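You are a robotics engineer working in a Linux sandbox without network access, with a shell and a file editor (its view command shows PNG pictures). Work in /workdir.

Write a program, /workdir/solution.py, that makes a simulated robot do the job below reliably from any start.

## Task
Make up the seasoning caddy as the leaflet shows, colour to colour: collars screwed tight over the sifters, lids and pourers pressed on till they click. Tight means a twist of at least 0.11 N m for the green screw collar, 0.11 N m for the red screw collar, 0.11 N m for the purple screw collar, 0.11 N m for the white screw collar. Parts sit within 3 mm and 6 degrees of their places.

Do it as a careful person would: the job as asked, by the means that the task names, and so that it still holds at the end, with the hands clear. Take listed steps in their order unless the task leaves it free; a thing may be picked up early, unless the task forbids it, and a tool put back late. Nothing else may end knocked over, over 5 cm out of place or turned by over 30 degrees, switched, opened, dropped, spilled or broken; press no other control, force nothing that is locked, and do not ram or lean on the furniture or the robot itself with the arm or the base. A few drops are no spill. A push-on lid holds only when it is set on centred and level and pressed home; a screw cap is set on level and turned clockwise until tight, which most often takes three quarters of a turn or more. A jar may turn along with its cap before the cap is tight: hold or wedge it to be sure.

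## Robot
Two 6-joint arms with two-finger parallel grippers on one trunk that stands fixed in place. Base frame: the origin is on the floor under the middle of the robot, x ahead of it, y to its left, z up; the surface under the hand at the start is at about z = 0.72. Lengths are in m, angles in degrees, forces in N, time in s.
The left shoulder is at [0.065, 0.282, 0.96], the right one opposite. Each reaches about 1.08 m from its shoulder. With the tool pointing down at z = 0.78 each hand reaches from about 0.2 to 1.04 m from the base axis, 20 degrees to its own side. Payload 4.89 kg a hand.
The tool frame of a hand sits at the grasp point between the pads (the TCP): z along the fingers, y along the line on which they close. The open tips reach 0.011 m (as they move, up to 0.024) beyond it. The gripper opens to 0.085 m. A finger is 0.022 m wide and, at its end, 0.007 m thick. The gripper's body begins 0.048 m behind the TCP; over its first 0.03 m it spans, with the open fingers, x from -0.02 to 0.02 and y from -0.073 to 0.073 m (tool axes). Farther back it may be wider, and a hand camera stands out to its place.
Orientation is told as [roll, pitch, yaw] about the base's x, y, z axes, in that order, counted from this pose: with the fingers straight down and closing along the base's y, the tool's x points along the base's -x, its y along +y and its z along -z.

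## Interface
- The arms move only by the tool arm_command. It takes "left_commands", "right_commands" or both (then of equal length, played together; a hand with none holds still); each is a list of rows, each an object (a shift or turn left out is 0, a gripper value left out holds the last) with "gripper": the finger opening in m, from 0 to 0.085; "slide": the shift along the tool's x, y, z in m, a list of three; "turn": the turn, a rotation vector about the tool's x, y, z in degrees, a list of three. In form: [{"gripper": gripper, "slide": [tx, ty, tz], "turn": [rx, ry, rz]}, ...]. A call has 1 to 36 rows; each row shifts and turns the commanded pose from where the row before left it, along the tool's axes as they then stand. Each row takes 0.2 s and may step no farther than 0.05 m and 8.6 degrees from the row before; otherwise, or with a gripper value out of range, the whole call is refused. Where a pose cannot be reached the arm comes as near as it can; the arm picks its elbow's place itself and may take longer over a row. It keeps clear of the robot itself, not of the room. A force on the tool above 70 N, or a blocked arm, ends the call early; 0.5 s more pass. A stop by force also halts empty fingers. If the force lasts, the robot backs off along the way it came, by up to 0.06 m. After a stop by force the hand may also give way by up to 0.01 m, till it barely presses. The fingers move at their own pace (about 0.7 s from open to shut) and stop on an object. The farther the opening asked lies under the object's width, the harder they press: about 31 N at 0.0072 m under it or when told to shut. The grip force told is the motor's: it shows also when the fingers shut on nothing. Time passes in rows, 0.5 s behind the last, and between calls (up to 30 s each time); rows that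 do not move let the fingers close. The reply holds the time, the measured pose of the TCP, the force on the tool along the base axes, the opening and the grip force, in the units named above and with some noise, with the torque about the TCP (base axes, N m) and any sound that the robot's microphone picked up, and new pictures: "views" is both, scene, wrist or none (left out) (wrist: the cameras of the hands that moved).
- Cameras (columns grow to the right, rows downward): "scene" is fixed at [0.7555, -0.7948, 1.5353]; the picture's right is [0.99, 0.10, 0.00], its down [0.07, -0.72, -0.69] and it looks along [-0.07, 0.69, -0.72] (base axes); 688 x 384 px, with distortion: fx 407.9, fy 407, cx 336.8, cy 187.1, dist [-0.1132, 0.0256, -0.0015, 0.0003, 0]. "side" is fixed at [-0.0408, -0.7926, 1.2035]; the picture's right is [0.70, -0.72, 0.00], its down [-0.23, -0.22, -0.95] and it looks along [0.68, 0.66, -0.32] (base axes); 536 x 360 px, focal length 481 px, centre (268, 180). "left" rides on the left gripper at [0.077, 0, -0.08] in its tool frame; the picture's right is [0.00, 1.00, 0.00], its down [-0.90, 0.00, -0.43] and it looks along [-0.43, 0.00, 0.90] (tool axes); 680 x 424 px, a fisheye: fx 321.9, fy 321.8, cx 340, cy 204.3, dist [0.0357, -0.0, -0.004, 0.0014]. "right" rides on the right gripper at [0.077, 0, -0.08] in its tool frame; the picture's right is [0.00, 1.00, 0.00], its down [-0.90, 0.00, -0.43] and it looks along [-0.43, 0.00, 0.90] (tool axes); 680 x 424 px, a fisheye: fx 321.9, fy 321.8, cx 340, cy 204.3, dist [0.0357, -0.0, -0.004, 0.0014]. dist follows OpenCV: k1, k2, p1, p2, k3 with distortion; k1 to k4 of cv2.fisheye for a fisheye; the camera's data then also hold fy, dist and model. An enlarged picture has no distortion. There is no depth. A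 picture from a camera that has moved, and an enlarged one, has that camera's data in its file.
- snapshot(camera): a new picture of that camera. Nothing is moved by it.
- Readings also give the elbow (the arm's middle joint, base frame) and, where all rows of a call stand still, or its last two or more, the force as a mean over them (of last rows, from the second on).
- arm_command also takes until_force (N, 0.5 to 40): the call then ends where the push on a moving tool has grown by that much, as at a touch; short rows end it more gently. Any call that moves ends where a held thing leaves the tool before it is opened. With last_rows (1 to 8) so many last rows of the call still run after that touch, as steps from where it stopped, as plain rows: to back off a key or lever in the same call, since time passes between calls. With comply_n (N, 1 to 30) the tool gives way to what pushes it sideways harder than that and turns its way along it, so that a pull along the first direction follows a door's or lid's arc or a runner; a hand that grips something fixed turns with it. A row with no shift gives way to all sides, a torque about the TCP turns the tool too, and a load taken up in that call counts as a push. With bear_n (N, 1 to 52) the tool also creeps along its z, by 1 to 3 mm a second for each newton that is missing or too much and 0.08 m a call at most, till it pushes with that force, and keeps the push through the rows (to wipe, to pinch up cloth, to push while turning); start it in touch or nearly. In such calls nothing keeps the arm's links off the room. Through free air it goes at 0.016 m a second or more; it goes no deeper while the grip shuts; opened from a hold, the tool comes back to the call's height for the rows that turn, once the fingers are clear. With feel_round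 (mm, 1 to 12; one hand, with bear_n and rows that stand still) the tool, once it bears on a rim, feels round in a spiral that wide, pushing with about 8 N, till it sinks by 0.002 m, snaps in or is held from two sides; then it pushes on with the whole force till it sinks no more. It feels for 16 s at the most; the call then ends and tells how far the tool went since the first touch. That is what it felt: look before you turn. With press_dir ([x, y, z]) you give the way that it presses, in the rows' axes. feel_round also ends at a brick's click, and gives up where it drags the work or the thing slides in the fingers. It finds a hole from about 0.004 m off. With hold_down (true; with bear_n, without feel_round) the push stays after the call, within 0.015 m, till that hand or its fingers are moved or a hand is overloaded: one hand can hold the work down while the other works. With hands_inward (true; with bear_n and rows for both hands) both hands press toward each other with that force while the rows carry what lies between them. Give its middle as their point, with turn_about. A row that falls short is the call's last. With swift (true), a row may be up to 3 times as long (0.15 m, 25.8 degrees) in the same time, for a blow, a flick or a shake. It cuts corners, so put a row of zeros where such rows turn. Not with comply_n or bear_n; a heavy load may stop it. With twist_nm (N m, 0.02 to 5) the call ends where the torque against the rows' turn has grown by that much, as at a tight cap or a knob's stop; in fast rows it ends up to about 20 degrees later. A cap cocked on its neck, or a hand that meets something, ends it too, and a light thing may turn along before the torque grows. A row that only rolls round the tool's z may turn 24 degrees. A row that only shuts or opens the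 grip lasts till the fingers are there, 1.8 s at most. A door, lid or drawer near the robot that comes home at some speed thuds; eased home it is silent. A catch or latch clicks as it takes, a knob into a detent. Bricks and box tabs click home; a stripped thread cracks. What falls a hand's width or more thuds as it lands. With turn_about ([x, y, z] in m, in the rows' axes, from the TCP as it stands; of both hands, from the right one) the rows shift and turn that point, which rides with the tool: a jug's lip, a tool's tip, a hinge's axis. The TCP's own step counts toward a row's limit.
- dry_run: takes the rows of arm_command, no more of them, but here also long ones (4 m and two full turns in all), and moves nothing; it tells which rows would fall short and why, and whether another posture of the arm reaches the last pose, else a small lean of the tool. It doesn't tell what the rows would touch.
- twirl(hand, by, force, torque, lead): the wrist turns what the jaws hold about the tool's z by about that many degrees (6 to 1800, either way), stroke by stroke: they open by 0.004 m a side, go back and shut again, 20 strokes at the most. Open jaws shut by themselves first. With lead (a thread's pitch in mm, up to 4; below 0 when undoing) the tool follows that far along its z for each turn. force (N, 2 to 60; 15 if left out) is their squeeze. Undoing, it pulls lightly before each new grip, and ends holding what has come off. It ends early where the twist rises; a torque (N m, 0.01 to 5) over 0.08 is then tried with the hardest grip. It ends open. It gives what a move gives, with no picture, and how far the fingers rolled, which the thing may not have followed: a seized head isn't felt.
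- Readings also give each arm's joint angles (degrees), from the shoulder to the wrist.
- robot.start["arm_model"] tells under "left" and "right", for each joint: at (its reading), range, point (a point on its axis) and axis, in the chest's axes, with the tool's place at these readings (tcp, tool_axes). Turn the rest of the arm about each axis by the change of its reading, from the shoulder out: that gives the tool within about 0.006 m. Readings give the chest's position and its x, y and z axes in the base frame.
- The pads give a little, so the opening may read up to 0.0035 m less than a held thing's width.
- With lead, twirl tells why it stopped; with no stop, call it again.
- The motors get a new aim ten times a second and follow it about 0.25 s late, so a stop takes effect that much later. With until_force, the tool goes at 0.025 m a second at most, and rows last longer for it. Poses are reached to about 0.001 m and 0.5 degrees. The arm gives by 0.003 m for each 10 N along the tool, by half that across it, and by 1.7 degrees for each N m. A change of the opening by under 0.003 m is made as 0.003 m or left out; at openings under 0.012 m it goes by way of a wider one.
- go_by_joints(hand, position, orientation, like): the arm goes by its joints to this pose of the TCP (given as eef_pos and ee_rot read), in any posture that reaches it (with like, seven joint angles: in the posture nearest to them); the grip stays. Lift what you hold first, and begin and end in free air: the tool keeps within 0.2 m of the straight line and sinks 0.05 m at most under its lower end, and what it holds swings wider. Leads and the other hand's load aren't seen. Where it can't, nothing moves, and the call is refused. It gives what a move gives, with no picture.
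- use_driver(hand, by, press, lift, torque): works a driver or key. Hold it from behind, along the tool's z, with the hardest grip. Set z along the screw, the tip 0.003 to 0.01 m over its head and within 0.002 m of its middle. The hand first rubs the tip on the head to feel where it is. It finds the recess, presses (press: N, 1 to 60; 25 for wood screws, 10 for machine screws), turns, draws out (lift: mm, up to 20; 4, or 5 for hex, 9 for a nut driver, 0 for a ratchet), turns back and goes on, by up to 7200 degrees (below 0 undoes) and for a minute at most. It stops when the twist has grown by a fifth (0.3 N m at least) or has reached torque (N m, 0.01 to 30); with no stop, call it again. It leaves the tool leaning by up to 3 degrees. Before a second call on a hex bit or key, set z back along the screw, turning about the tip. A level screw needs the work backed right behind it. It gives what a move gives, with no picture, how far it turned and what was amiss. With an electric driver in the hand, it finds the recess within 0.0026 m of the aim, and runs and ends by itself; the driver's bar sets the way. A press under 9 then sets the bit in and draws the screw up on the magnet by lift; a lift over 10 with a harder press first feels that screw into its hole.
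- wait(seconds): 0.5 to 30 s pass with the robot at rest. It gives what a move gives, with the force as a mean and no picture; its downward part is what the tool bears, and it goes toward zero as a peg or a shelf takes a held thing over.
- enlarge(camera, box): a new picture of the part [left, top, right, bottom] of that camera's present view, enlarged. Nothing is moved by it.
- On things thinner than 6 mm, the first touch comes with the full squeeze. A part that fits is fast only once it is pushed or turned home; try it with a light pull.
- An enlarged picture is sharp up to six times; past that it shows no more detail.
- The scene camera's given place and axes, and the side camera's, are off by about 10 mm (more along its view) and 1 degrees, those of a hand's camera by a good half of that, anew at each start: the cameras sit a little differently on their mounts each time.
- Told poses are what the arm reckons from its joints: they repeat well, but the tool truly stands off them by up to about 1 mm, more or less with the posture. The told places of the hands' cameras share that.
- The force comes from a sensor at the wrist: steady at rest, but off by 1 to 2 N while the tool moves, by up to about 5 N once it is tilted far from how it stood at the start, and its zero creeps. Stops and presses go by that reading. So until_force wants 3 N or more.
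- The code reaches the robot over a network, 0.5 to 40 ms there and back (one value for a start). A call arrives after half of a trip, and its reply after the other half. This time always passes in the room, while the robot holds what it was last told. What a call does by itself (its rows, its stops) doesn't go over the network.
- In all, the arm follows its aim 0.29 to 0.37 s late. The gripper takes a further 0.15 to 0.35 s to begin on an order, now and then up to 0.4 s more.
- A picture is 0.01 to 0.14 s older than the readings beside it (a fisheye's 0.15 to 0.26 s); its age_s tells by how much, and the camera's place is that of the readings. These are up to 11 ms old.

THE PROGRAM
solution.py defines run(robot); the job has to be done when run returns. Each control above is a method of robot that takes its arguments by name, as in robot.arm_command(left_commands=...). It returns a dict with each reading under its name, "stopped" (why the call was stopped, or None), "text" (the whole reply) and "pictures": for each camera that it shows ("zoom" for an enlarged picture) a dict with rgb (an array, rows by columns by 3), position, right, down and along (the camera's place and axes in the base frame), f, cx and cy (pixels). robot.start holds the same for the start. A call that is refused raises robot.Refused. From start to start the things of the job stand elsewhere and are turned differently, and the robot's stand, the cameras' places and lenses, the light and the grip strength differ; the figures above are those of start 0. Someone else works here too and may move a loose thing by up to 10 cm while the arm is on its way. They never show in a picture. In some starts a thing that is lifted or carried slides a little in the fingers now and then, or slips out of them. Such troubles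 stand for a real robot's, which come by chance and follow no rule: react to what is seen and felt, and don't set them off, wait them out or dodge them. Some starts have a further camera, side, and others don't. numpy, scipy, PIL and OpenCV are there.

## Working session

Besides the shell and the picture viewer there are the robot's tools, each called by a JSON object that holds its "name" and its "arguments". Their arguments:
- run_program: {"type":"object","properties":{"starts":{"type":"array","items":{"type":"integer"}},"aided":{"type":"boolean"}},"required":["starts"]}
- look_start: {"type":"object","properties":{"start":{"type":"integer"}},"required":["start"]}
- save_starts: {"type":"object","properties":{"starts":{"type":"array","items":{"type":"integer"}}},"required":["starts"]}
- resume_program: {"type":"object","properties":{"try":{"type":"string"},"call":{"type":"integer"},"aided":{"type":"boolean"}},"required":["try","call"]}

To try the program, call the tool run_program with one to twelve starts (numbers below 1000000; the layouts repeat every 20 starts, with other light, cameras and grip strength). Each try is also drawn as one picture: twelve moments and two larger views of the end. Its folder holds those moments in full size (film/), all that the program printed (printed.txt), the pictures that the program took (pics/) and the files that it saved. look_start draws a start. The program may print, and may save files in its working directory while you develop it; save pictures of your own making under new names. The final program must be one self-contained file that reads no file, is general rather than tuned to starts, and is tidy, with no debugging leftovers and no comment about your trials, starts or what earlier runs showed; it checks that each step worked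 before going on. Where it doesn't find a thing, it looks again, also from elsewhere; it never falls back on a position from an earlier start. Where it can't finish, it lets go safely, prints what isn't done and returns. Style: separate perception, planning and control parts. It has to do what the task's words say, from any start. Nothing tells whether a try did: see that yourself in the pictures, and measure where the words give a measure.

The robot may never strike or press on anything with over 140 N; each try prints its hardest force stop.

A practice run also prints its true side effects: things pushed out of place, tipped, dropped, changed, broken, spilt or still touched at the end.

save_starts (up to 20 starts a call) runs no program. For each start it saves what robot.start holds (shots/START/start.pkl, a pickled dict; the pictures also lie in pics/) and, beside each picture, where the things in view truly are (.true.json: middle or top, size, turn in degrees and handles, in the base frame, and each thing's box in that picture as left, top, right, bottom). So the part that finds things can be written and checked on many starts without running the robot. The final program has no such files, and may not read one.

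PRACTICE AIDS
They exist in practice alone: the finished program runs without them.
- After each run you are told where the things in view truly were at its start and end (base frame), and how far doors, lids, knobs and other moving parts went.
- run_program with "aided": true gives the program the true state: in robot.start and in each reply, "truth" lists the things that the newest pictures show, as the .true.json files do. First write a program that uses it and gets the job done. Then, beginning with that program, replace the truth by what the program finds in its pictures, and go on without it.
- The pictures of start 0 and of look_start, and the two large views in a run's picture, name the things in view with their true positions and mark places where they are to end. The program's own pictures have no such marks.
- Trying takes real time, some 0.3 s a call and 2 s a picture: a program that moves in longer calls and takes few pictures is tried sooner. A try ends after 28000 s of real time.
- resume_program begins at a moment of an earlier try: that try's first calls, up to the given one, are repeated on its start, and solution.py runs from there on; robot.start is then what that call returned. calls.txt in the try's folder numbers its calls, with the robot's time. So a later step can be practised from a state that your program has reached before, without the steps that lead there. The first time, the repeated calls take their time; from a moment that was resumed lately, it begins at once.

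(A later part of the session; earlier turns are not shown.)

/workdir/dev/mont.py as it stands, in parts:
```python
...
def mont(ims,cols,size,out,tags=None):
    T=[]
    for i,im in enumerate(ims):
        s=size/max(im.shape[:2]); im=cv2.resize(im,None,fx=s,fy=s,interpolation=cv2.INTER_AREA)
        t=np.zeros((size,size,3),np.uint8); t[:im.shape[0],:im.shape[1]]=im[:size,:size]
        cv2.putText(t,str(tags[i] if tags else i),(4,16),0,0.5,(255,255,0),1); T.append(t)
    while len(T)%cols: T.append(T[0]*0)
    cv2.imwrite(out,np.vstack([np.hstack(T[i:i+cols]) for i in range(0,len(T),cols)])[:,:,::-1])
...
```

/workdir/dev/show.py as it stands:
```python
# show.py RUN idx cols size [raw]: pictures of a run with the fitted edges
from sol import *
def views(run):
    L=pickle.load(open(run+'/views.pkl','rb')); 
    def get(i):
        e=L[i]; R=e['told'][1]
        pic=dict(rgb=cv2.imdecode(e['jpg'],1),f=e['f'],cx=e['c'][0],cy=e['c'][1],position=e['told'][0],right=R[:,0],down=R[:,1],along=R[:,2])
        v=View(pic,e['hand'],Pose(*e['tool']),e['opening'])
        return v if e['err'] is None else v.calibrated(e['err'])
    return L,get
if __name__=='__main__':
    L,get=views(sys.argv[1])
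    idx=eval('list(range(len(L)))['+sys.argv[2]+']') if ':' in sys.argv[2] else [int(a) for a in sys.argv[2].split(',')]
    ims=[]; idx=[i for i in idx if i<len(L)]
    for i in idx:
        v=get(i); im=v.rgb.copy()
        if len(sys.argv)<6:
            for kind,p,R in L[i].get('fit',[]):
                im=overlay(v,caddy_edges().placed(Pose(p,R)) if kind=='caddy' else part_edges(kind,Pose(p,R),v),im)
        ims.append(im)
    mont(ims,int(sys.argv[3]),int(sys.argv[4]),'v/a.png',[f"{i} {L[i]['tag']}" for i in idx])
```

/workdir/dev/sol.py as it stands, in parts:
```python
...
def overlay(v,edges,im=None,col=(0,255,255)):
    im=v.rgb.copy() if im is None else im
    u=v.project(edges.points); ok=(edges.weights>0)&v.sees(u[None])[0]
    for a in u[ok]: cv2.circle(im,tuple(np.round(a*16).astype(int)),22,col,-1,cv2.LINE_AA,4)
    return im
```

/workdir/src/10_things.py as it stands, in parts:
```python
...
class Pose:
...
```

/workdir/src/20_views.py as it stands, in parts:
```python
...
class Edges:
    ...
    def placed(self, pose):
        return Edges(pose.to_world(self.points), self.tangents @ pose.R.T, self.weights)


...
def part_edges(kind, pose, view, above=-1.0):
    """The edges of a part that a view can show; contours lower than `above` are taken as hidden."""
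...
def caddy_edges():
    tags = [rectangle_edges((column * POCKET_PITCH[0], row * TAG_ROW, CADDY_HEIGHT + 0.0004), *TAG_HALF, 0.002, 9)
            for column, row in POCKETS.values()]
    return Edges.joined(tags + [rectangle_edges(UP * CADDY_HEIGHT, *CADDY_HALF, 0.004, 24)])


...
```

{"name": "run_program", "arguments": {"starts": [12,13,14,15,17,18], "aided": true}}

```text
start 12: the program ran to its end; ended at 574 s after 326 calls; force stops 0; side effects: none; picture: runs/024_start12/film.png
truly, at the start (base frame, m): oak caddy middle [0.615, -0.15, 0.739], turned -90.0 degrees; oregano jar middle [0.761, -0.306, 0.763], turned 135.0 degrees; steel sifter middle [0.755, -0.032, 0.725], turned -167.0 degrees; chilli jar middle [0.369, -0.308, 0.763], turned 57.0 degrees; steel sifter middle [0.634, 0.129, 0.725], turned 65.0 degrees; garlic jar middle [0.721, -0.439, 0.763], turned 141.0 degrees; steel sifter middle [0.519, 0.187, 0.725], turned -42.0 degrees; parmesan jar middle [0.483, -0.452, 0.763], turned -106.0 degrees; steel sifter middle [0.818, 0.111, 0.725], turned 16.0 degrees; oil cruet middle [0.822, -0.447, 0.783], turned -179.0 degrees; vinegar cruet middle [0.646, -0.343, 0.783], turned 45.0 degrees; green screw collar middle [0.741, 0.135, 0.731], turned -119.0 degrees; green shaker lid middle [0.642, 0.207, 0.725], turned -44.0 degrees; red screw collar middle [0.388, 0.115, 0.731], turned -101.0 degrees; red shaker lid middle [0.533, 0.078, 0.725], turned 90.0 degrees; purple screw collar middle [0.341, -0.02, 0.731], turned 58.0 degrees
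truly, at the end (base frame, m): oak caddy middle [0.615, -0.15, 0.739], turned -90.0 degrees; oregano jar middle [0.761, -0.306, 0.763], turned 135.0 degrees; steel sifter middle [0.755, -0.032, 0.725], turned -167.0 degrees; chilli jar middle [0.369, -0.308, 0.763], turned 57.0 degrees; steel sifter middle [0.381, -0.189, 0.725], turned -84.0 degrees; garlic jar middle [0.721, -0.439, 0.763], turned 141.0 degrees; steel sifter middle [0.519, 0.187, 0.725], turned -42.0 degrees; parmesan jar middle [0.483, -0.452, 0.763], turned -106.0 degrees; steel sifter middle [0.818, 0.111, 0.725], turned 16.0 degrees; oil cruet middle [0.822, -0.447, 0.783], turned -179.0 degrees; vinegar cruet middle [0.646, -0.343, 0.783], turned 45.0 degrees; green screw collar middle [0.741, 0.135, 0.731], turned -119.0 degrees; green shaker lid middle [0.642, 0.207, 0.725], turned -44.0 degrees; red screw collar middle [0.388, 0.115, 0.731], turned -101.0 degrees; red shaker lid middle [0.533, 0.078, 0.725], turned 90.0 degrees; purple screw collar middle [0.485, -0.347, 0.744], turned -145.0 degrees
dropped sifter pics 31 [ 0.383 -0.164] want 2 got (0, [-1.8, -25.8], 1.75)
end sifter pics 34 [ 0.382 -0.19 ] want 0 got (0, [-0.3, 0.3], 1.72)
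on edge white lid pics 41 [ 0.42  -0.092] want 1 got (1, [-0.1, -7.1], 1.27)
overturned white lid pics 48 [ 0.42  -0.092] want 2 got (2, [-0.3, -0.2], 1.57)
 brought white lid 1
 brought white lid 0
end white lid pics 59 [ 0.421 -0.091] want 0 got (0, [-0.3, -1.1], 1.18)
on edge purple collar pics 66 [ 0.485 -0.348] want 1 got (1, [4.3, -4.1], 1.01)
FAILED collar Missing('the purple collar is not where it was') ['    confirm(arm, thing)', '  File "solution.py", line 1736, in confirm']
The caddy is made up.

start 13: the program ran to its end; ended at 453 s after 253 calls; force stops 0; side effects: none; picture: runs/024_start13/film.png
truly, at the start (base frame, m): oak caddy middle [0.665, -0.15, 0.739], turned -90.0 degrees; oregano jar middle [0.552, -0.352, 0.763], turned -164.0 degrees; steel sifter middle [0.7, 0.021, 0.725], turned 169.0 degrees; chilli jar middle [0.801, -0.295, 0.763], turned 77.0 degrees; steel sifter middle [0.439, -0.054, 0.725], turned 121.0 degrees; garlic jar middle [0.527, -0.44, 0.763], turned -157.0 degrees; steel sifter middle [0.802, 0.061, 0.725], turned -107.0 degrees; parmesan jar middle [0.527, -0.141, 0.763], turned 60.0 degrees; steel sifter middle [0.894, 0.105, 0.725], turned 28.0 degrees; oil cruet middle [0.941, -0.42, 0.783], turned 71.0 degrees; vinegar cruet middle [0.657, -0.359, 0.783], turned -132.0 degrees; green screw collar middle [0.74, 0.197, 0.731], turned 100.0 degrees; green shaker lid middle [0.827, 0.131, 0.725], turned 15.0 degrees; red screw collar middle [0.54, 0.175, 0.731], turned -64.0 degrees; red shaker lid middle [0.799, -0.013, 0.725], turned -104.0 degrees; purple screw collar middle [0.917, 0.188, 0.731], turned -28.0 degrees
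truly, at the end (base frame, m): oak caddy middle [0.665, -0.15, 0.739], turned -90.0 degrees; oregano jar middle [0.552, -0.352, 0.763], turned -164.0 degrees; steel sifter middle [0.457, 0.094, 0.725], turned -172.0 degrees; chilli jar middle [0.801, -0.295, 0.763], turned 77.0 degrees; steel sifter middle [0.439, -0.054, 0.725], turned 121.0 degrees; garlic jar middle [0.527, -0.44, 0.763], turned -157.0 degrees; steel sifter middle [0.802, 0.061, 0.725], turned -107.0 degrees; parmesan jar middle [0.527, -0.141, 0.763], turned 60.0 degrees; steel sifter middle [0.894, 0.105, 0.725], turned 28.0 degrees; oil cruet middle [0.941, -0.42, 0.783], turned 71.0 degrees; vinegar cruet middle [0.657, -0.359, 0.783], turned -132.0 degrees; green screw collar middle [0.74, 0.197, 0.731], turned 100.0 degrees; green shaker lid middle [0.58, 0.052, 0.742], turned 60.0 degrees; red screw collar middle [0.543, 0.177, 0.731], turned -65.0 degrees; red shaker lid middle [0.799, -0.013, 0.725], turned -104.0 degrees; purple screw collar middle [0.917, 0.188, 0.731], turned -28.0 degrees
dropped sifter pics 31 [0.48  0.105] want 2 got (2, [19.3, 60.6], 1.07)
 brought sifter 0
end sifter pics 41 [ 0.44  -0.054] want 0 got (0, [0.0, -0.5], 1.69)
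on edge green lid pics 48 [0.581 0.052] want 1 got (1, [-0.7, -1.2], 1.47)
FAILED lid Setback('no roll grasp') ['    arm, lean = grab(cell, thing, rolling_grasps(twin(thing)))', '  File "solution.py", line 2244, in grab']
on edge white collar pics 55 [ 0.468 -0.236] want 1 got (1, [-1.0, 2.8], 1.26)
FAILED collar Setback('no roll grasp') ['    arm, lean = grab(cell, thing, rolling_grasps(twin(thing)))', '  File "solution.py", line 2244, in grab']
The caddy is made up.

start 14: the program ran to its end; ended at 438 s after 247 calls; force stops 0; side effects: none; picture: runs/024_start14/film.png
truly, at the start (base frame, m): oak caddy middle [0.486, -0.199, 0.739], turned -174.0 degrees; oregano jar middle [0.664, -0.356, 0.763], turned -37.0 degrees; steel sifter middle [0.387, -0.034, 0.725], turned 34.0 degrees; chilli jar middle [0.734, -0.491, 0.763], turned 156.0 degrees; steel sifter middle [0.781, 0.109, 0.725], turned -154.0 degrees; garlic jar middle [0.558, -0.42, 0.763], turned -6.0 degrees; steel sifter middle [0.667, 0.181, 0.725], turned 79.0 degrees; parmesan jar middle [0.336, -0.355, 0.763], turned -33.0 degrees; steel sifter middle [0.387, 0.127, 0.725], turned -9.0 degrees; oil cruet middle [0.641, -0.47, 0.783], turned 90.0 degrees; vinegar cruet middle [0.394, -0.491, 0.783], turned -159.0 degrees; green screw collar middle [0.645, 0.104, 0.731], turned 70.0 degrees; green shaker lid middle [0.6, 0.191, 0.725], turned -167.0 degrees; red screw collar middle [0.563, 0.094, 0.731], turned 55.0 degrees; red shaker lid middle [0.834, 0.18, 0.725], turned 59.0 degrees; purple screw collar middle [0.52, 0.173, 0.731], turned 165.0 degrees
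truly, at the end (base frame, m): oak caddy middle [0.486, -0.199, 0.739], turned -174.0 degrees; oregano jar middle [0.664, -0.356, 0.763], turned -37.0 degrees; steel sifter middle [0.387, -0.034, 0.725], turned 34.0 degrees; chilli jar middle [0.734, -0.491, 0.763], turned 156.0 degrees; steel sifter middle [0.781, 0.109, 0.725], turned -154.0 degrees; garlic jar middle [0.558, -0.42, 0.763], turned -6.0 degrees; steel sifter middle [0.667, 0.181, 0.725], turned 79.0 degrees; parmesan jar middle [0.336, -0.355, 0.763], turned -33.0 degrees; steel sifter middle [0.423, 0.16, 0.725], turned 114.0 degrees; oil cruet middle [0.641, -0.47, 0.783], turned 90.0 degrees; vinegar cruet middle [0.394, -0.491, 0.783], turned -159.0 degrees; green screw collar middle [0.645, 0.104, 0.731], turned 70.0 degrees; green shaker lid middle [0.433, 0.049, 0.742], turned 45.0 degrees; red screw collar middle [0.563, 0.094, 0.731], turned 55.0 degrees; red shaker lid middle [0.834, 0.18, 0.725], turned 59.0 degrees; purple screw collar middle [0.52, 0.173, 0.731], turned 165.0 degrees
dropped sifter pics 31 [0.431 0.108] want 2 got (0, [-8.2, 52.1], 1.73)
end sifter pics 34 [0.423 0.16 ] want 0 got (0, [0.2, -0.5], 1.72)
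on edge green lid pics 41 [0.436 0.052] want 1 got (1, [-2.3, -2.5], 1.24)
FAILED lid Missing('the green lid is not where it was') ['    confirm(arm, thing)', '  File "solution.py", line 1736, in confirm']
on edge white collar pics 53 [ 0.692 -0.204] want 1 got (1, [-5.3, 3.8], 1.37)
FAILED collar Missing('the white collar is not where it was') ['    confirm(arm, thing)', '  File "solution.py", line 1736, in confirm']
The caddy is made up.

start 15: the program ran to its end; ended at 510 s after 279 calls; force stops 0; side effects: none; picture: runs/024_start15/film.png
truly, at the start (base frame, m): oak caddy middle [0.615, -0.25, 0.739], turned -90.0 degrees; oregano jar middle [0.455, -0.375, 0.763], turned -39.0 degrees; steel sifter middle [0.47, -0.094, 0.725], turned -156.0 degrees; chilli jar middle [0.435, -0.503, 0.763], turned -72.0 degrees; steel sifter middle [0.632, -0.065, 0.725], turned 69.0 degrees; garlic jar middle [0.754, -0.568, 0.763], turned 155.0 degrees; steel sifter middle [0.694, 0.044, 0.725], turned 82.0 degrees; parmesan jar middle [0.532, -0.505, 0.763], turned -17.0 degrees; steel sifter middle [0.77, -0.066, 0.725], turned 69.0 degrees; oil cruet middle [0.685, -0.48, 0.783], turned 128.0 degrees; vinegar cruet middle [0.761, -0.388, 0.783], turned -168.0 degrees; green screw collar middle [0.552, -0.053, 0.731], turned -106.0 degrees; green shaker lid middle [0.465, 0.033, 0.725], turned -126.0 degrees; red screw collar middle [0.572, 0.017, 0.731], turned -97.0 degrees; red shaker lid middle [0.704, -0.035, 0.725], turned 77.0 degrees; purple screw collar middle [0.953, 0.024, 0.731], turned 44.0 degrees
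truly, at the end (base frame, m): oak caddy middle [0.615, -0.25, 0.739], turned -90.0 degrees; oregano jar middle [0.455, -0.375, 0.763], turned -39.0 degrees; steel sifter middle [0.47, -0.094, 0.725], turned -156.0 degrees; chilli jar middle [0.435, -0.503, 0.763], turned -72.0 degrees; steel sifter middle [0.34, -0.026, 0.725], turned 89.0 degrees; garlic jar middle [0.754, -0.568, 0.763], turned 155.0 degrees; steel sifter middle [0.694, 0.044, 0.725], turned 82.0 degrees; parmesan jar middle [0.532, -0.505, 0.763], turned -17.0 degrees; steel sifter middle [0.77, -0.066, 0.725], turned 69.0 degrees; oil cruet middle [0.685, -0.48, 0.783], turned 128.0 degrees; vinegar cruet middle [0.761, -0.388, 0.783], turned -168.0 degrees; green screw collar middle [0.552, -0.053, 0.731], turned -106.0 degrees; green shaker lid middle [0.465, 0.033, 0.725], turned -126.0 degrees; red screw collar middle [0.572, 0.017, 0.731], turned -97.0 degrees; red shaker lid middle [0.704, -0.035, 0.725], turned 77.0 degrees; purple screw collar middle [0.452, -0.271, 0.744], turned -105.0 degrees
dropped sifter pics 31 [ 0.351 -0.067] want 2 got (0, [-11.8, 41.3], 1.71)
end sifter pics 34 [ 0.339 -0.026] want 0 got (0, [0.2, -0.2], 1.71)
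on edge white lid pics 41 [ 0.373 -0.108] want 1 got (1, [-4.3, -2.4], 1.06)
overturned white lid pics 48 [ 0.373 -0.108] want 2 got (0, [4.0, 3.4], 1.22)
end white lid pics 51 [ 0.377 -0.105] want 0 got (0, [0.0, -0.2], 1.26)
on edge purple collar pics 58 [ 0.453 -0.268] want 1 got (1, [4.4, -4.3], 1.02)
FAILED collar Missing('the purple collar is not where it was') ['    confirm(arm, thing)', '  File "solution.py", line 1736, in confirm']
The caddy is made up.

start 17: the program ran to its end; ended at 461 s after 261 calls; force stops 0; side effects: none; picture: runs/024_start17/film.png
truly, at the start (base frame, m): oak caddy middle [0.515, -0.15, 0.739], turned -90.0 degrees; oregano jar middle [0.525, -0.343, 0.763], turned -3.0 degrees; steel sifter middle [0.807, 0.131, 0.725], turned -138.0 degrees; chilli jar middle [0.374, -0.493, 0.763], turned 5.0 degrees; steel sifter middle [0.604, 0.056, 0.725], turned 96.0 degrees; garlic jar middle [0.658, -0.471, 0.763], turned 176.0 degrees; steel sifter middle [0.884, 0.144, 0.725], turned 129.0 degrees; parmesan jar middle [0.286, -0.241, 0.763], turned 167.0 degrees; steel sifter middle [0.668, 0.206, 0.725], turned -20.0 degrees; oil cruet middle [0.537, -0.474, 0.783], turned 27.0 degrees; vinegar cruet middle [0.38, -0.399, 0.783], turned 31.0 degrees; green screw collar middle [0.482, 0.11, 0.731], turned 13.0 degrees; green shaker lid middle [0.488, 0.198, 0.725], turned -72.0 degrees; red screw collar middle [0.415, 0.217, 0.731], turned 64.0 degrees; red shaker lid middle [0.666, -0.137, 0.725], turned -76.0 degrees; purple screw collar middle [0.646, -0.334, 0.731], turned 89.0 degrees
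truly, at the end (base frame, m): oak caddy middle [0.515, -0.15, 0.739], turned -90.0 degrees; oregano jar middle [0.525, -0.343, 0.763], turned -3.0 degrees; steel sifter middle [0.807, 0.131, 0.725], turned -138.0 degrees; chilli jar middle [0.374, -0.493, 0.763], turned 5.0 degrees; steel sifter middle [0.347, 0.082, 0.725], turned -80.0 degrees; garlic jar middle [0.658, -0.471, 0.763], turned 176.0 degrees; steel sifter middle [0.884, 0.144, 0.725], turned 129.0 degrees; parmesan jar middle [0.286, -0.241, 0.763], turned 167.0 degrees; steel sifter middle [0.668, 0.206, 0.725], turned -20.0 degrees; oil cruet middle [0.537, -0.474, 0.783], turned 27.0 degrees; vinegar cruet middle [0.38, -0.399, 0.783], turned 31.0 degrees; green screw collar middle [0.482, 0.11, 0.731], turned 13.0 degrees; green shaker lid middle [0.488, 0.198, 0.725], turned -72.0 degrees; red screw collar middle [0.415, 0.217, 0.731], turned 64.0 degrees; red shaker lid middle [0.666, -0.137, 0.725], turned -76.0 degrees; purple screw collar middle [0.638, -0.253, 0.731], turned 87.0 degrees
dropped sifter pics 31 [0.369 0.1  ] want 2 got (0, [-21.7, -18.5], 1.76)
end sifter pics 34 [0.347 0.082] want 0 got (0, [0.1, 0.3], 1.77)
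on edge white lid pics 41 [0.405 0.131] want 1 got (2, [-22.1, 6.9], 1.58)
 brought white lid 1
 brought white lid 0
end white lid pics 52 [0.405 0.132] want 0 got (0, [1.9, -0.4], 1.48)
FAILED collar Missing('the purple collar is not where it was') ['    confirm(arm, thing)', '  File "solution.py", line 1736, in confirm']
The caddy is made up.

start 18: the program ran to its end; ended at 423 s after 240 calls; force stops 0; side effects: none; picture: runs/024_start18/film.png
truly, at the start (base frame, m): oak caddy middle [0.565, -0.15, 0.739], turned -90.0 degrees; oregano jar middle [0.706, -0.252, 0.763], turned -131.0 degrees; steel sifter middle [0.411, 0.072, 0.725], turned 176.0 degrees; chilli jar middle [0.499, -0.467, 0.763], turned -74.0 degrees; steel sifter middle [0.651, 0.053, 0.725], turned 150.0 degrees; garlic jar middle [0.552, -0.36, 0.763], turned 124.0 degrees; steel sifter middle [0.762, 0.158, 0.725], turned 77.0 degrees; parmesan jar middle [0.386, -0.316, 0.763], turned -54.0 degrees; steel sifter middle [0.619, 0.12, 0.725], turned -133.0 degrees; oil cruet middle [0.664, -0.417, 0.783], turned -92.0 degrees; vinegar cruet middle [0.755, -0.457, 0.783], turned -102.0 degrees; green screw collar middle [0.583, 0.195, 0.731], turned -85.0 degrees; green shaker lid middle [0.482, 0.131, 0.725], turned 51.0 degrees; red screw collar middle [0.554, 0.039, 0.731], turned 65.0 degrees; red shaker lid middle [0.664, 0.213, 0.725], turned -144.0 degrees; purple screw collar middle [0.726, 0.083, 0.731], turned -7.0 degrees
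truly, at the end (base frame, m): oak caddy middle [0.565, -0.15, 0.739], turned -90.0 degrees; oregano jar middle [0.706, -0.252, 0.763], turned -131.0 degrees; steel sifter middle [0.448, 0.141, 0.727], turned 177.0 degrees; chilli jar middle [0.499, -0.467, 0.763], turned -74.0 degrees; steel sifter middle [0.721, 0.019, 0.725], turned 158.0 degrees; garlic jar middle [0.552, -0.36, 0.763], turned 124.0 degrees; steel sifter middle [0.762, 0.158, 0.725], turned 77.0 degrees; parmesan jar middle [0.386, -0.316, 0.763], turned -54.0 degrees; steel sifter middle [0.619, 0.12, 0.725], turned -133.0 degrees; oil cruet middle [0.664, -0.417, 0.783], turned -92.0 degrees; vinegar cruet middle [0.755, -0.457, 0.783], turned -102.0 degrees; green screw collar middle [0.583, 0.195, 0.731], turned -85.0 degrees; green shaker lid middle [0.485, 0.131, 0.725], turned 51.0 degrees; red screw collar middle [0.554, 0.039, 0.731], turned 65.0 degrees; red shaker lid middle [0.664, 0.213, 0.725], turned -144.0 degrees; purple screw collar middle [0.688, 0.134, 0.744], turned -105.0 degrees
dropped sifter pics 31 [0.423 0.093] want 2 got (0, [23.8, 48.4], 1.75)
end sifter pics 34 [0.446 0.141] want 0 got (0, [0.4, -0.3], 1.75)
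on edge white lid pics 41 [0.41  0.072] want 1 got (1, [-0.2, 0.1], 1.33)
FAILED lid Setback('no roll grasp') ['    arm, lean = grab(cell, thing, rolling_grasps(twin(thing)))', '  File "solution.py", line 2244, in grab']
on edge purple collar pics 48 [0.692 0.148] want 1 got (1, [1.9, -15.5], 1.13)
FAILED collar Missing('the purple collar is not where it was') ['    confirm(arm, thing)', '  File "solution.py", line 1736, in confirm']
The caddy is made up.
```

```bash
cd /workdir; export PYTHONPATH=$PYTHONPATH:dev; for s in 12 14 15 17 18; do echo == $s; grep -B4 "^# .* recover" runs/024_start$s/trace.txt | cut -c1-170; done; cat > dev/pick.py <<'EOF'
# pick.py cols size RUN:idx,idx ...: pictures of several runs with the fitted edges
from st import *
ims=[];tags=[]
for spec in sys.argv[3:]:
    run,idx=spec.split(':'); L,get=views('runs/'+run)
    for i in idx.split(','):
        raw=i.endswith('r'); i=int(i.rstrip('r')); v=get(i); im=v.rgb.copy()
        for kind,p,R in ([] if raw else L[i].get('fit',[])):
            im=overlay(v,caddy_edges().placed(Pose(p,R)) if kind=='caddy' else part_edges(kind,Pose(p,R),v),im)
        ims.append(im); tags.append(f"{run[-2:]} {i} {L[i]['tag']}")
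mont(ims,int(sys.argv[1]),int(sys.argv[2]),'v/a.png',tags)
EOF
```

```text
== 12
# 521.8 look_round [484.8, -348.1, 743.5]
  loose 20 ['sifter 0.381 -0.190 1.56', 'red jar 0.369 -0.309 1.43', 'white jar 0.483 -0.453 1.40', 'purple collar(l) 0.489 -0.352 1.01', 'brown cruet 0.647 -0.343 0.95',
# 536.9 take right purple collar ([481.7, -341.9, 754.7], -54, 'lean', -35)
 pic 69 table purple collar [483.4, -342.6, 743.5] d [0.7, 0.7] 1.2 q 0.44
# 549.9 recover the purple collar is not where it was jar white
== 14
  loose 19 ['sifter 0.423 0.160 1.73', 'sifter 0.387 -0.035 1.68', 'purple collar 0.520 0.173 1.35', 'green lid(l) 0.434 0.049 1.24', 'red collar 0.563 0.093 1.20', 'yell
# 303.7 take right green lid ([446.8, 36.0, 753.2], 135, 'lean', -35)
 pic 44 table green lid [436.5, 45.8, 741.5] d [-1.2, 0.5] 1.6 q 0.51
 pic 45 table green lid [436.7, 46.7, 741.5] d [0.2, 0.8] 2.8 q 0.39
# 322.8 recover the green lid is not where it was jar white
--
# 381.3 look_round [692.3, -204.3, 743.5]
  loose 19 ['white collar(l) 0.687 -0.200 1.37', 'sifter 0.423 0.160 1.73', 'sifter 0.387 -0.034 1.70', 'purple collar 0.520 0.173 1.34', 'green lid(l) 0.434 0.049 1.24',
# 397.3 take right white collar ([693.4, -211.5, 754.7], 120, 'lean', -35)
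 pic 56 table white collar [691.7, -209.5, 743.5] d [-0.8, 0.5] -0.7 q 0.41
# 410.7 recover the white collar is not where it was jar white
== 15
# 434.5 look_round [452.8, -267.9, 743.5]
  loose 19 ['purple lid 0.420 -0.186 1.44', 'green jar 0.455 -0.374 1.35', 'white lid 0.376 -0.105 1.04', 'purple collar(l) 0.457 -0.272 1.02', 'yellow pourer(l) 0.572 -0
# 457.4 take left purple collar ([439.7, -267.6, 749.3], 165, 'lean', 55)
 pic 61 table purple collar [447.1, -270.9, 743.5] d [0.5, -1.5] -0.3 q 0.34
# 473.7 recover the purple collar is not where it was jar white
== 17
# 394.9 look_round [405.0, 131.9, 725.5]
  loose 20 ['sifter 0.347 0.082 1.80', 'purple lid 0.267 0.079 1.53', 'green lid 0.489 0.198 1.52', 'white collar 0.342 0.016 1.51', 'white lid 0.407 0.131 1.48', 'green 
# 418.3 take right purple collar ([646.0, -328.2, 745.9], -90, 'lean', -35)
 pic 55 table purple collar [645.8, -334.8, 720.0] d [-0.2, -0.7] 0.0 q 0.12
# 435.0 recover the purple collar is not where it was jar white
== 18
 pic 40 hand white lid [-10.7, -0.4, 22.1] d [0.1, -0.2, 0.0] [-0.0, -0.0, 0.2] q 0.84 w 0.0429
    267.6 arm_command {'until_force': 4} [399.1, 83.9, 754.7] F [1.1, 1.0, 1.6] T [-0.07, 0.15, -0.14] w 0.0429 ['stopped in row 8 (left hand): UF']
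# 270.7 look_round [410.0, 72.3, 741.5]
  loose 19 ['sifter 0.447 0.141 1.73', 'green lid 0.484 0.131 1.34', 'white lid(l) 0.410 0.072 1.33', 'white collar 0.409 -0.054 1.26', 'red collar 0.553 0.039 1.15', 'gr
# 293.5 recover no roll grasp jar white
--
# 344.0 look_round [691.6, 147.7, 743.5]
  loose 21 ['sifter 0.762 0.158 1.75', 'sifter 0.619 0.120 1.74', 'sifter 0.721 0.019 1.56', 'red lid 0.663 0.213 1.49', 'red collar 0.554 0.039 1.39', 'green collar 0.58
# 368.6 take right purple collar ([676.1, 137.0, 749.3], 165, 'lean', 55)
 pic 51 table purple collar [681.9, 135.7, 743.5] d [-1.0, 0.6] 0.2 q 0.29
# 382.6 recover the purple collar is not where it was jar white
```

```bash
cd /workdir; export PYTHONPATH=$PYTHONPATH:dev; python3 dev/pick.py 4 450 024_start12:69,42,49,50 024_start14:44,45,56 024_start15:61,48 024_start17:55 024_start18:51 024_start13:34
```

```text
(no output)
```

View /workdir/v/a.png

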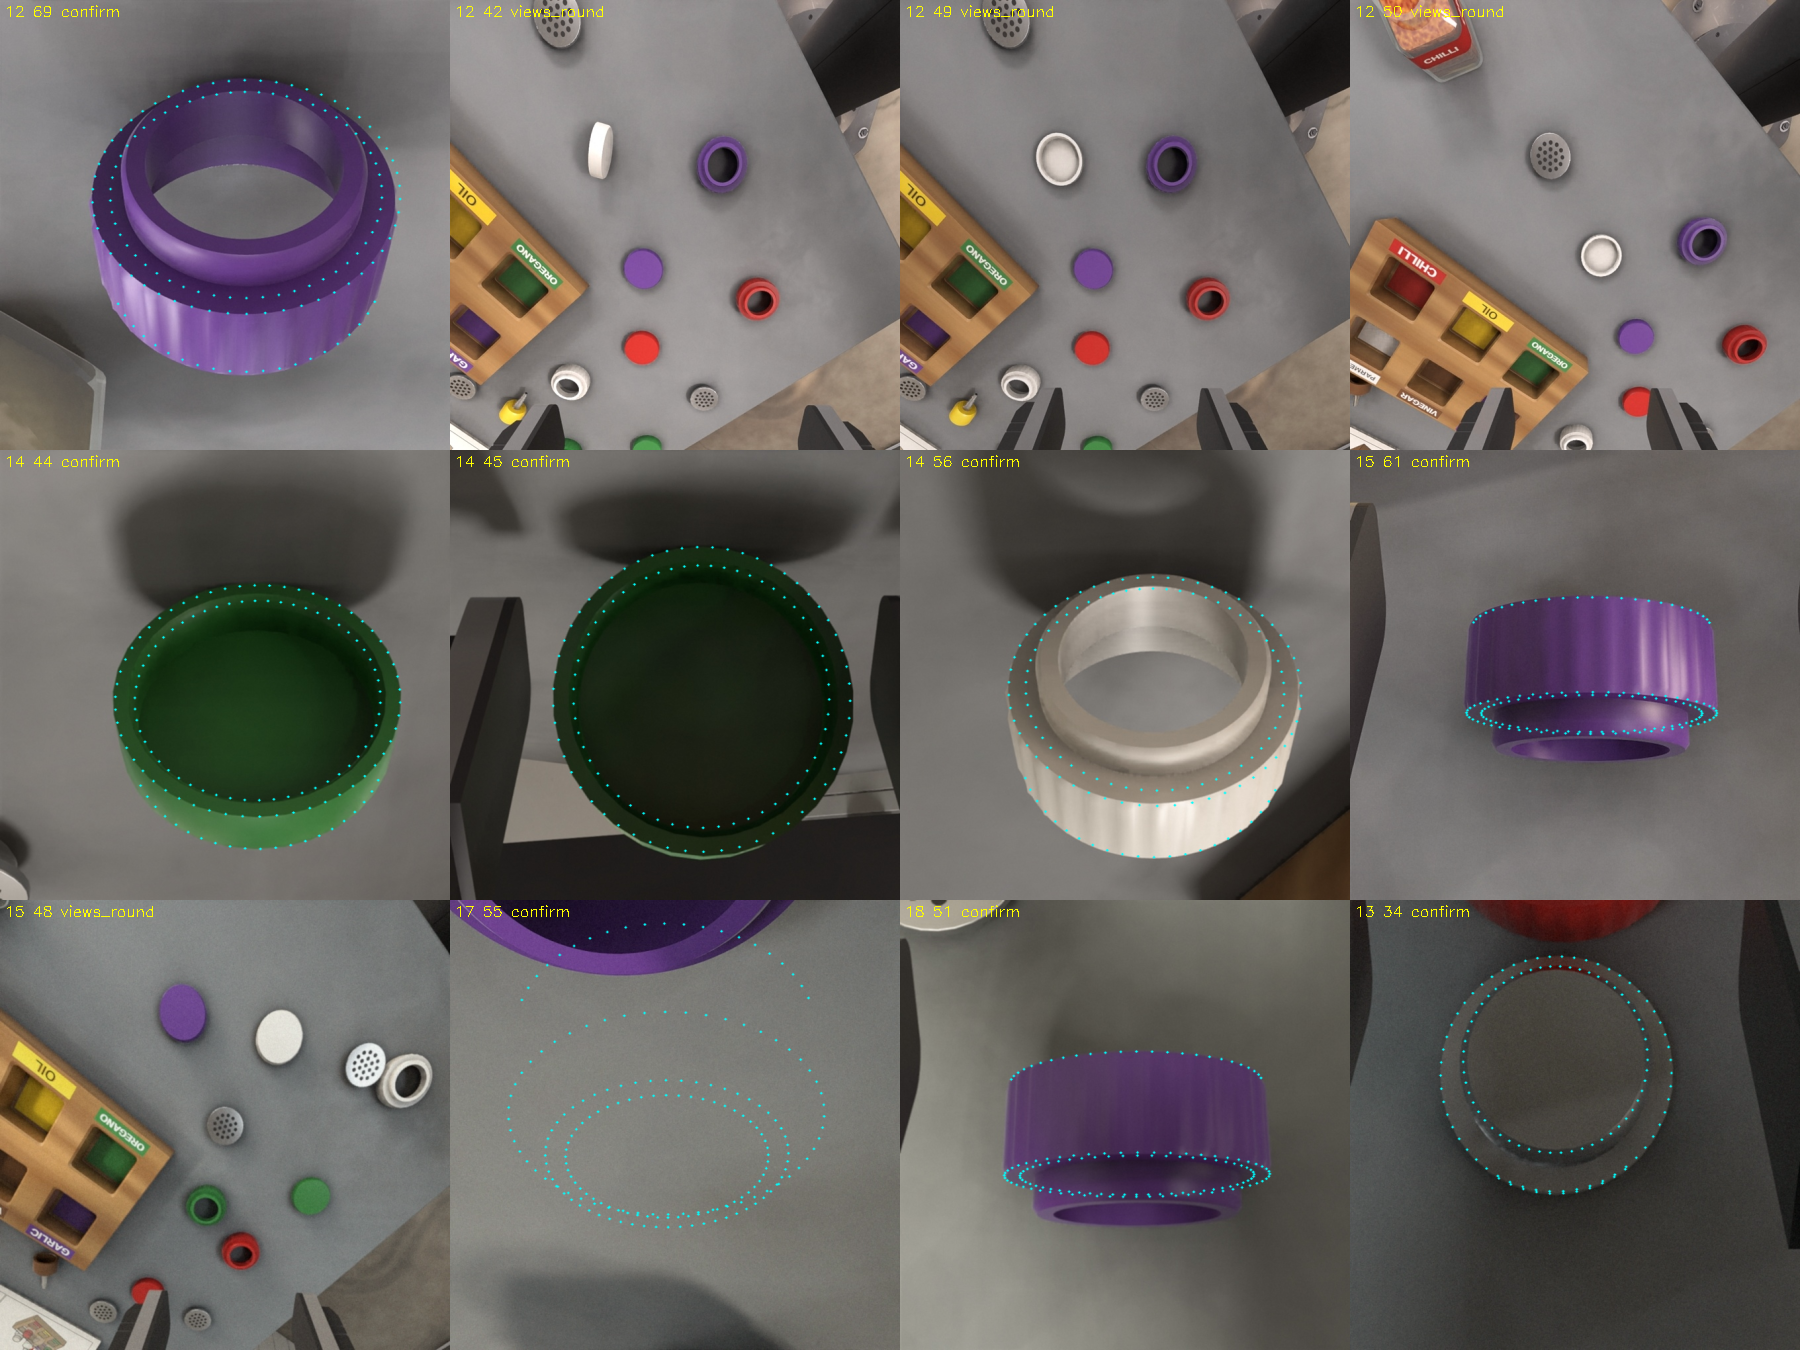

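```bash
cd /workdir; export PYTHONPATH=$PYTHONPATH:dev; sed -n '/take .* white lid/,$p' runs/024_start12/trace.txt | grep -v "loose" | cut -c1-200 | head -48; sed -n '/take .* sifter/,$p' runs/024_start13/trace.txt | cut -c1-260 | head -24
```

```text
# 242.4 take left white lid ([871.1, 177.9, 743.0], -135, 'lean', 55)
 pic 37 table white lid [878.2, 186.1, 720.0] d [-1.1, 0.0] 0.0 q 0.51
 pic 38 table white lid [877.8, 185.6, 720.0] d [-0.5, -0.6] 0.0 q 0.8
 pic 39 hand white lid [-12.1, -0.0, 23.0] d [0.4, -0.0, 0.0] [-0.0, -0.0, 0.8] q 0.89 w 0.0428
# 261.9 put_down left -1.5707963267948966
 pic 40 hand white lid [-10.3, 0.1, 22.4] d [1.9, 0.1, -0.5] [0.1, 8.5, 0.1] q 0.87 w 0.0428
    283.1 arm_command {'until_force': 4} [410.1, -77.6, 752.6] F [-1.4, -3.2, 0.0] T [0.14, -0.25, 0.32] w 0.0428 ['stopped in row 10 (left hand): UF']
# 286.2 look_round [420.2, -91.8, 741.5]
# 309.4 take right white lid ([430.9, -114.0, 753.2], 126, 'lean', -35)
 pic 44 table white lid [422.4, -102.0, 741.5] d [-0.9, 1.4] -2.1 q 0.57
 pic 45 table white lid [422.8, -102.8, 741.5] d [0.4, -0.8] 1.2 q 0.64
 pic 46 hand white lid [-5.0, 0.1, 16.3] d [0.3, 0.1, -0.8] [-0.2, -1.1, -0.3] q 0.71 w 0.0428
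# 331.5 put_down right 1.5707963267948966
 pic 47 hand white lid [-5.0, 0.2, 16.3] d [0.0, 0.1, 0.0] [-0.0, -0.0, -0.3] q 0.67 w 0.0428
    359.0 arm_command {'until_force': 4} [423.0, -102.1, 744.5] F [2.6, 0.1, -0.3] T [0.11, 0.24, 0.29] w 0.0428 ['stopped in row 10 (right hand): UF']
# 361.9 look_round [420.4, -91.7, 725.5]
# 378.8 take right white lid ([423.1, -103.2, 743.0], -75, 'lean', 55)
 pic 51 table white lid [420.0, -91.6, 731.0] d [-0.1, 0.3] 0.0 q 0.72
 pic 52 table white lid [419.9, -91.6, 731.0] d [-0.1, 0.0] 0.0 q 0.8
 pic 53 hand white lid [-2.8, 0.3, 16.4] d [0.3, 0.3, 0.0] [0.0, 0.0, -0.1] q 0.7 w 0.0428
# 399.3 put_down right -1.5707963267948966
 pic 54 hand white lid [-2.8, 0.2, 16.4] d [-0.0, -0.1, 0.0] [-0.0, -0.0, -0.0] q 0.74 w 0.0428
    421.1 arm_command {'until_force': 4} [413.1, -107.7, 753.7] F [1.4, -0.1, 0.8] T [0.0, 0.19, 0.1] w 0.0428 ['stopped in row 9 (right hand): UF']
# 424.2 take right white lid ([430.4, -70.2, 747.7], 65, 'lean', 55)
 pic 55 table white lid [414.8, -95.1, 741.5] d [-3.1, 1.9] 0.1 q 0.97
 pic 56 table white lid [415.0, -95.4, 741.5] d [0.2, -0.3] 0.1 q 0.93
 pic 57 hand white lid [12.4, 0.3, 28.4] d [0.2, 0.3, 0.0] [-0.0, -0.0, 0.3] q 0.91 w 0.042
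# 441.4 put_down right -1.5707963267948966
 pic 58 hand white lid [12.4, 0.3, 28.4] d [0.0, 0.1, 0.0] [-0.0, 0.0, 0.2] q 0.94 w 0.042
    455.9 arm_command {'until_force': 4} [416.2, -96.0, 750.8] F [0.1, -0.3, 1.3] T [-0.01, 0.09, 0.06] w 0.042 ['stopped in row 9 (right hand): UF']
# 458.6 look_round [420.6, -91.3, 725.5]
# 472.0 take right purple collar ([338.3, -10.0, 742.8], 105, 'lean', 55)
 pic 62 table purple collar [341.0, -20.0, 720.0] d [-0.2, 0.8] 0.0 q 0.93
 pic 63 table purple collar [341.0, -19.8, 720.0] d [-0.1, 0.2] 0.0 q 0.95
 pic 64 hand purple collar [-12.1, 0.2, 21.9] d [-0.0, 0.2, 0.0] [-0.0, 0.0, 0.0] q 0.95 w 0.0456
# 493.9 put_down right -1.5707963267948966
 pic 65 hand purple collar [-12.0, 0.3, 21.9] d [0.1, 0.1, 0.0] [-0.0, -0.0, -0.1] q 0.96 w 0.0456
    518.7 arm_command {'until_force': 4} [478.0, -338.9, 754.2] F [0.2, 0.7, 2.5] T [0.05, 0.11, 0.04] w 0.0456 ['stopped in row 10 (right hand): UF']
# 521.8 look_round [484.8, -348.1, 743.5]
# 536.9 take right purple collar ([481.7, -341.9, 754.7], -54, 'lean', -35)
 pic 69 table purple collar [483.4, -342.6, 743.5] d [0.7, 0.7] 1.2 q 0.44
# 549.9 recover the purple collar is not where it was jar white
# 549.9 look_round [489.1, -352.2, 743.5]
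# 565.2 withdraw
# 149.8 take left sifter ([706.0, 31.1, 747.0], 60, 'lean', 55)
 pic 28 table sifter [699.9, 20.9, 720.0] d [-0.0, 0.3] 0.0 q 0.99
 pic 29 table sifter [700.0, 20.9, 720.0] d [0.1, 0.0] 0.0 q 0.96
 pic 30 hand sifter [-15.1, -0.1, 25.2] d [0.3, -0.1, 0.0] [0.0, 0.0, -0.4] q 0.87 w 0.0376
# 181.4 look_round [480.2, 105.1, 725.5]
  loose 19 ['sifter 0.440 -0.054 1.50', 'purple lid 0.613 0.128 1.47', 'white collar 0.513 -0.028 1.41', 'red collar 0.543 0.177 1.22', 'sifter(o) 0.499 0.166 1.07', 'sifter 0.894 0.105 1.63', 'sifter 0.802 0.060 1.59', 'green lid 0.827 0.131 1.30', 'purple ja
# 218.8 take left sifter ([486.9, 162.3, 747.6], -165, 'lean', 55)
 pic 34 table sifter [499.5, 166.3, 731.0] d [0.1, 0.7] 0.0 q 0.59
 pic 35 table sifter [499.1, 166.2, 731.0] d [-0.4, -0.1] 0.0 q 0.49
 pic 36 hand sifter [-6.7, -0.5, 20.1] d [-0.2, -0.5, -0.1] [-0.6, 2.4, -0.8] q 0.8 w 0.0296
# 239.2 put_down left -1.5707963267948966
 pic 37 hand sifter [-5.6, -0.1, 17.4] d [1.1, 0.4, -2.7] [0.2, 9.8, 0.2] q 0.6 w 0.0296
    260.3 arm_command {'until_force': 4} [447.9, 93.7, 745.5] F [0.9, -1.2, 1.4] T [0.15, 0.04, 0.08] w 0.0296 ['stopped in row 10 (left hand): UF']
# 263.4 look_round [467.9, 84.4, 739.0]
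  loose 19 ['sifter 0.440 -0.054 1.74', 'sifter 0.457 0.093 1.73', 'purple lid 0.613 0.129 1.47', 'white collar 0.514 -0.028 1.42', 'red collar 0.544 0.177 1.17', 'sifter 0.894 0.105 1.63', 'sifter 0.802 0.060 1.59', 'green lid 0.827 0.131 1.30', 'purple jar 0
# 286.6 look_round [439.7, -54.3, 725.5]
  loose 19 ['sifter 0.440 -0.055 1.69', 'sifter 0.457 0.093 1.59', 'white jar 0.527 -0.141 1.34', 'white collar 0.513 -0.029 1.32', 'purple lid 0.613 0.129 1.47', 'red collar 0.544 0.177 1.17', 'sifter 0.894 0.105 1.63', 'sifter 0.802 0.060 1.59', 'green lid 0
# 313.0 take left green lid ([816.6, 125.6, 743.0], -150, 'lean', 55)
 pic 44 table green lid [827.5, 132.1, 720.0] d [0.8, 0.6] 0.0 q 0.62
 pic 45 table green lid [827.3, 131.7, 720.0] d [-0.2, -0.4] 0.0 q 0.8
 pic 46 hand green lid [-12.7, -0.1, 23.0] d [0.2, -0.1, 0.0] [-0.0, 0.0, -0.1] q 0.71 w 0.0424
# 333.8 put_down left -1.5707963267948966
 pic 47 hand green lid [-12.7, -0.0, 23.0] d [-0.0, 0.1, 0.0] [-0.0, -0.0, -0.2] q 0.9 w 0.0424
    355.2 arm_command {'until_force': 4} [565.0, 61.1, 752.8] F [1.0, -1.6, 1.3] T [0.25, 0.12, 0.1] w 0.0424 ['stopped in row 9 (left hand): UF']
```

```bash
cd /workdir; export PYTHONPATH=$PYTHONPATH:dev; grep -h "pic .* \(table\|hand\) white lid" runs/024_start17/trace.txt runs/024_start15/trace.txt | cut -c1-110; python3 dev/pick.py 4 450 024_start12:44,45,46,51,52,53,55,57 024_start13:35,36,37,34r
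```

```text
 pic 37 table white lid [589.2, 127.2, 720.0] d [1.5, 0.5] 0.0 q 0.86
 pic 38 table white lid [589.3, 127.2, 720.0] d [0.2, 0.0] 0.0 q 0.69
 pic 39 hand white lid [-11.1, -0.1, 21.7] d [1.1, -0.1, -0.8] [0.1, -0.8, 0.1] q 0.9 w 0.0429
 pic 40 hand white lid [-11.1, -0.0, 21.7] d [-0.0, 0.0, 0.0] [-0.0, -0.0, -0.0] q 0.87 w 0.0429
 pic 44 table white lid [381.0, 137.9, 731.0] d [-1.7, -0.3] 0.0 q 0.75
 pic 45 table white lid [380.9, 137.8, 731.0] d [-0.1, -0.1] 0.0 q 0.71
 pic 46 hand white lid [-3.4, 0.1, 16.4] d [0.2, 0.1, 0.0] [-0.0, -0.0, 0.1] q 0.79 w 0.042
 pic 47 hand white lid [-3.3, 0.1, 16.4] d [0.0, 0.0, 0.0] [0.0, -0.0, -0.2] q 0.71 w 0.042
 pic 48 table white lid [401.3, 133.2, 741.5] d [2.1, -1.3] 0.0 q 0.95
 pic 49 table white lid [401.1, 133.5, 741.5] d [-0.2, 0.3] 0.0 q 0.97
 pic 50 hand white lid [11.8, 0.1, 28.5] d [-0.0, 0.1, 0.0] [0.0, -0.0, 0.7] q 0.97 w 0.042
 pic 51 hand white lid [11.8, 0.1, 28.5] d [-0.0, 0.0, 0.0] [-0.0, 0.0, 0.1] q 0.89 w 0.042
 pic 37 table white lid [560.9, 84.5, 720.0] d [-0.2, -0.6] 0.0 q 0.93
 pic 38 table white lid [560.9, 84.9, 720.0] d [-0.0, 0.4] 0.0 q 0.87
 pic 39 hand white lid [9.6, 0.5, 25.0] d [0.0, 0.5, 0.0] [0.0, -0.0, -0.0] q 0.95 w 0.0429
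 pic 40 hand white lid [9.6, 0.4, 25.0] d [-0.0, -0.0, 0.0] [0.0, -0.0, 0.0] q 0.96 w 0.0429
 pic 44 table white lid [371.1, -115.2, 741.5] d [-0.1, 0.3] -0.5 q 0.56
 pic 45 table white lid [371.6, -114.4, 741.5] d [0.5, 0.7] 0.2 q 0.59
 pic 46 hand white lid [9.5, 0.1, 13.5] d [3.1, 0.1, -5.6] [0.2, -0.4, -0.1] q 0.64 w 0.0426
 pic 47 hand white lid [9.5, 0.1, 13.5] d [-0.0, 0.0, 0.0] [0.0, -0.0, 0.0] q 0.6 w 0.0426
```

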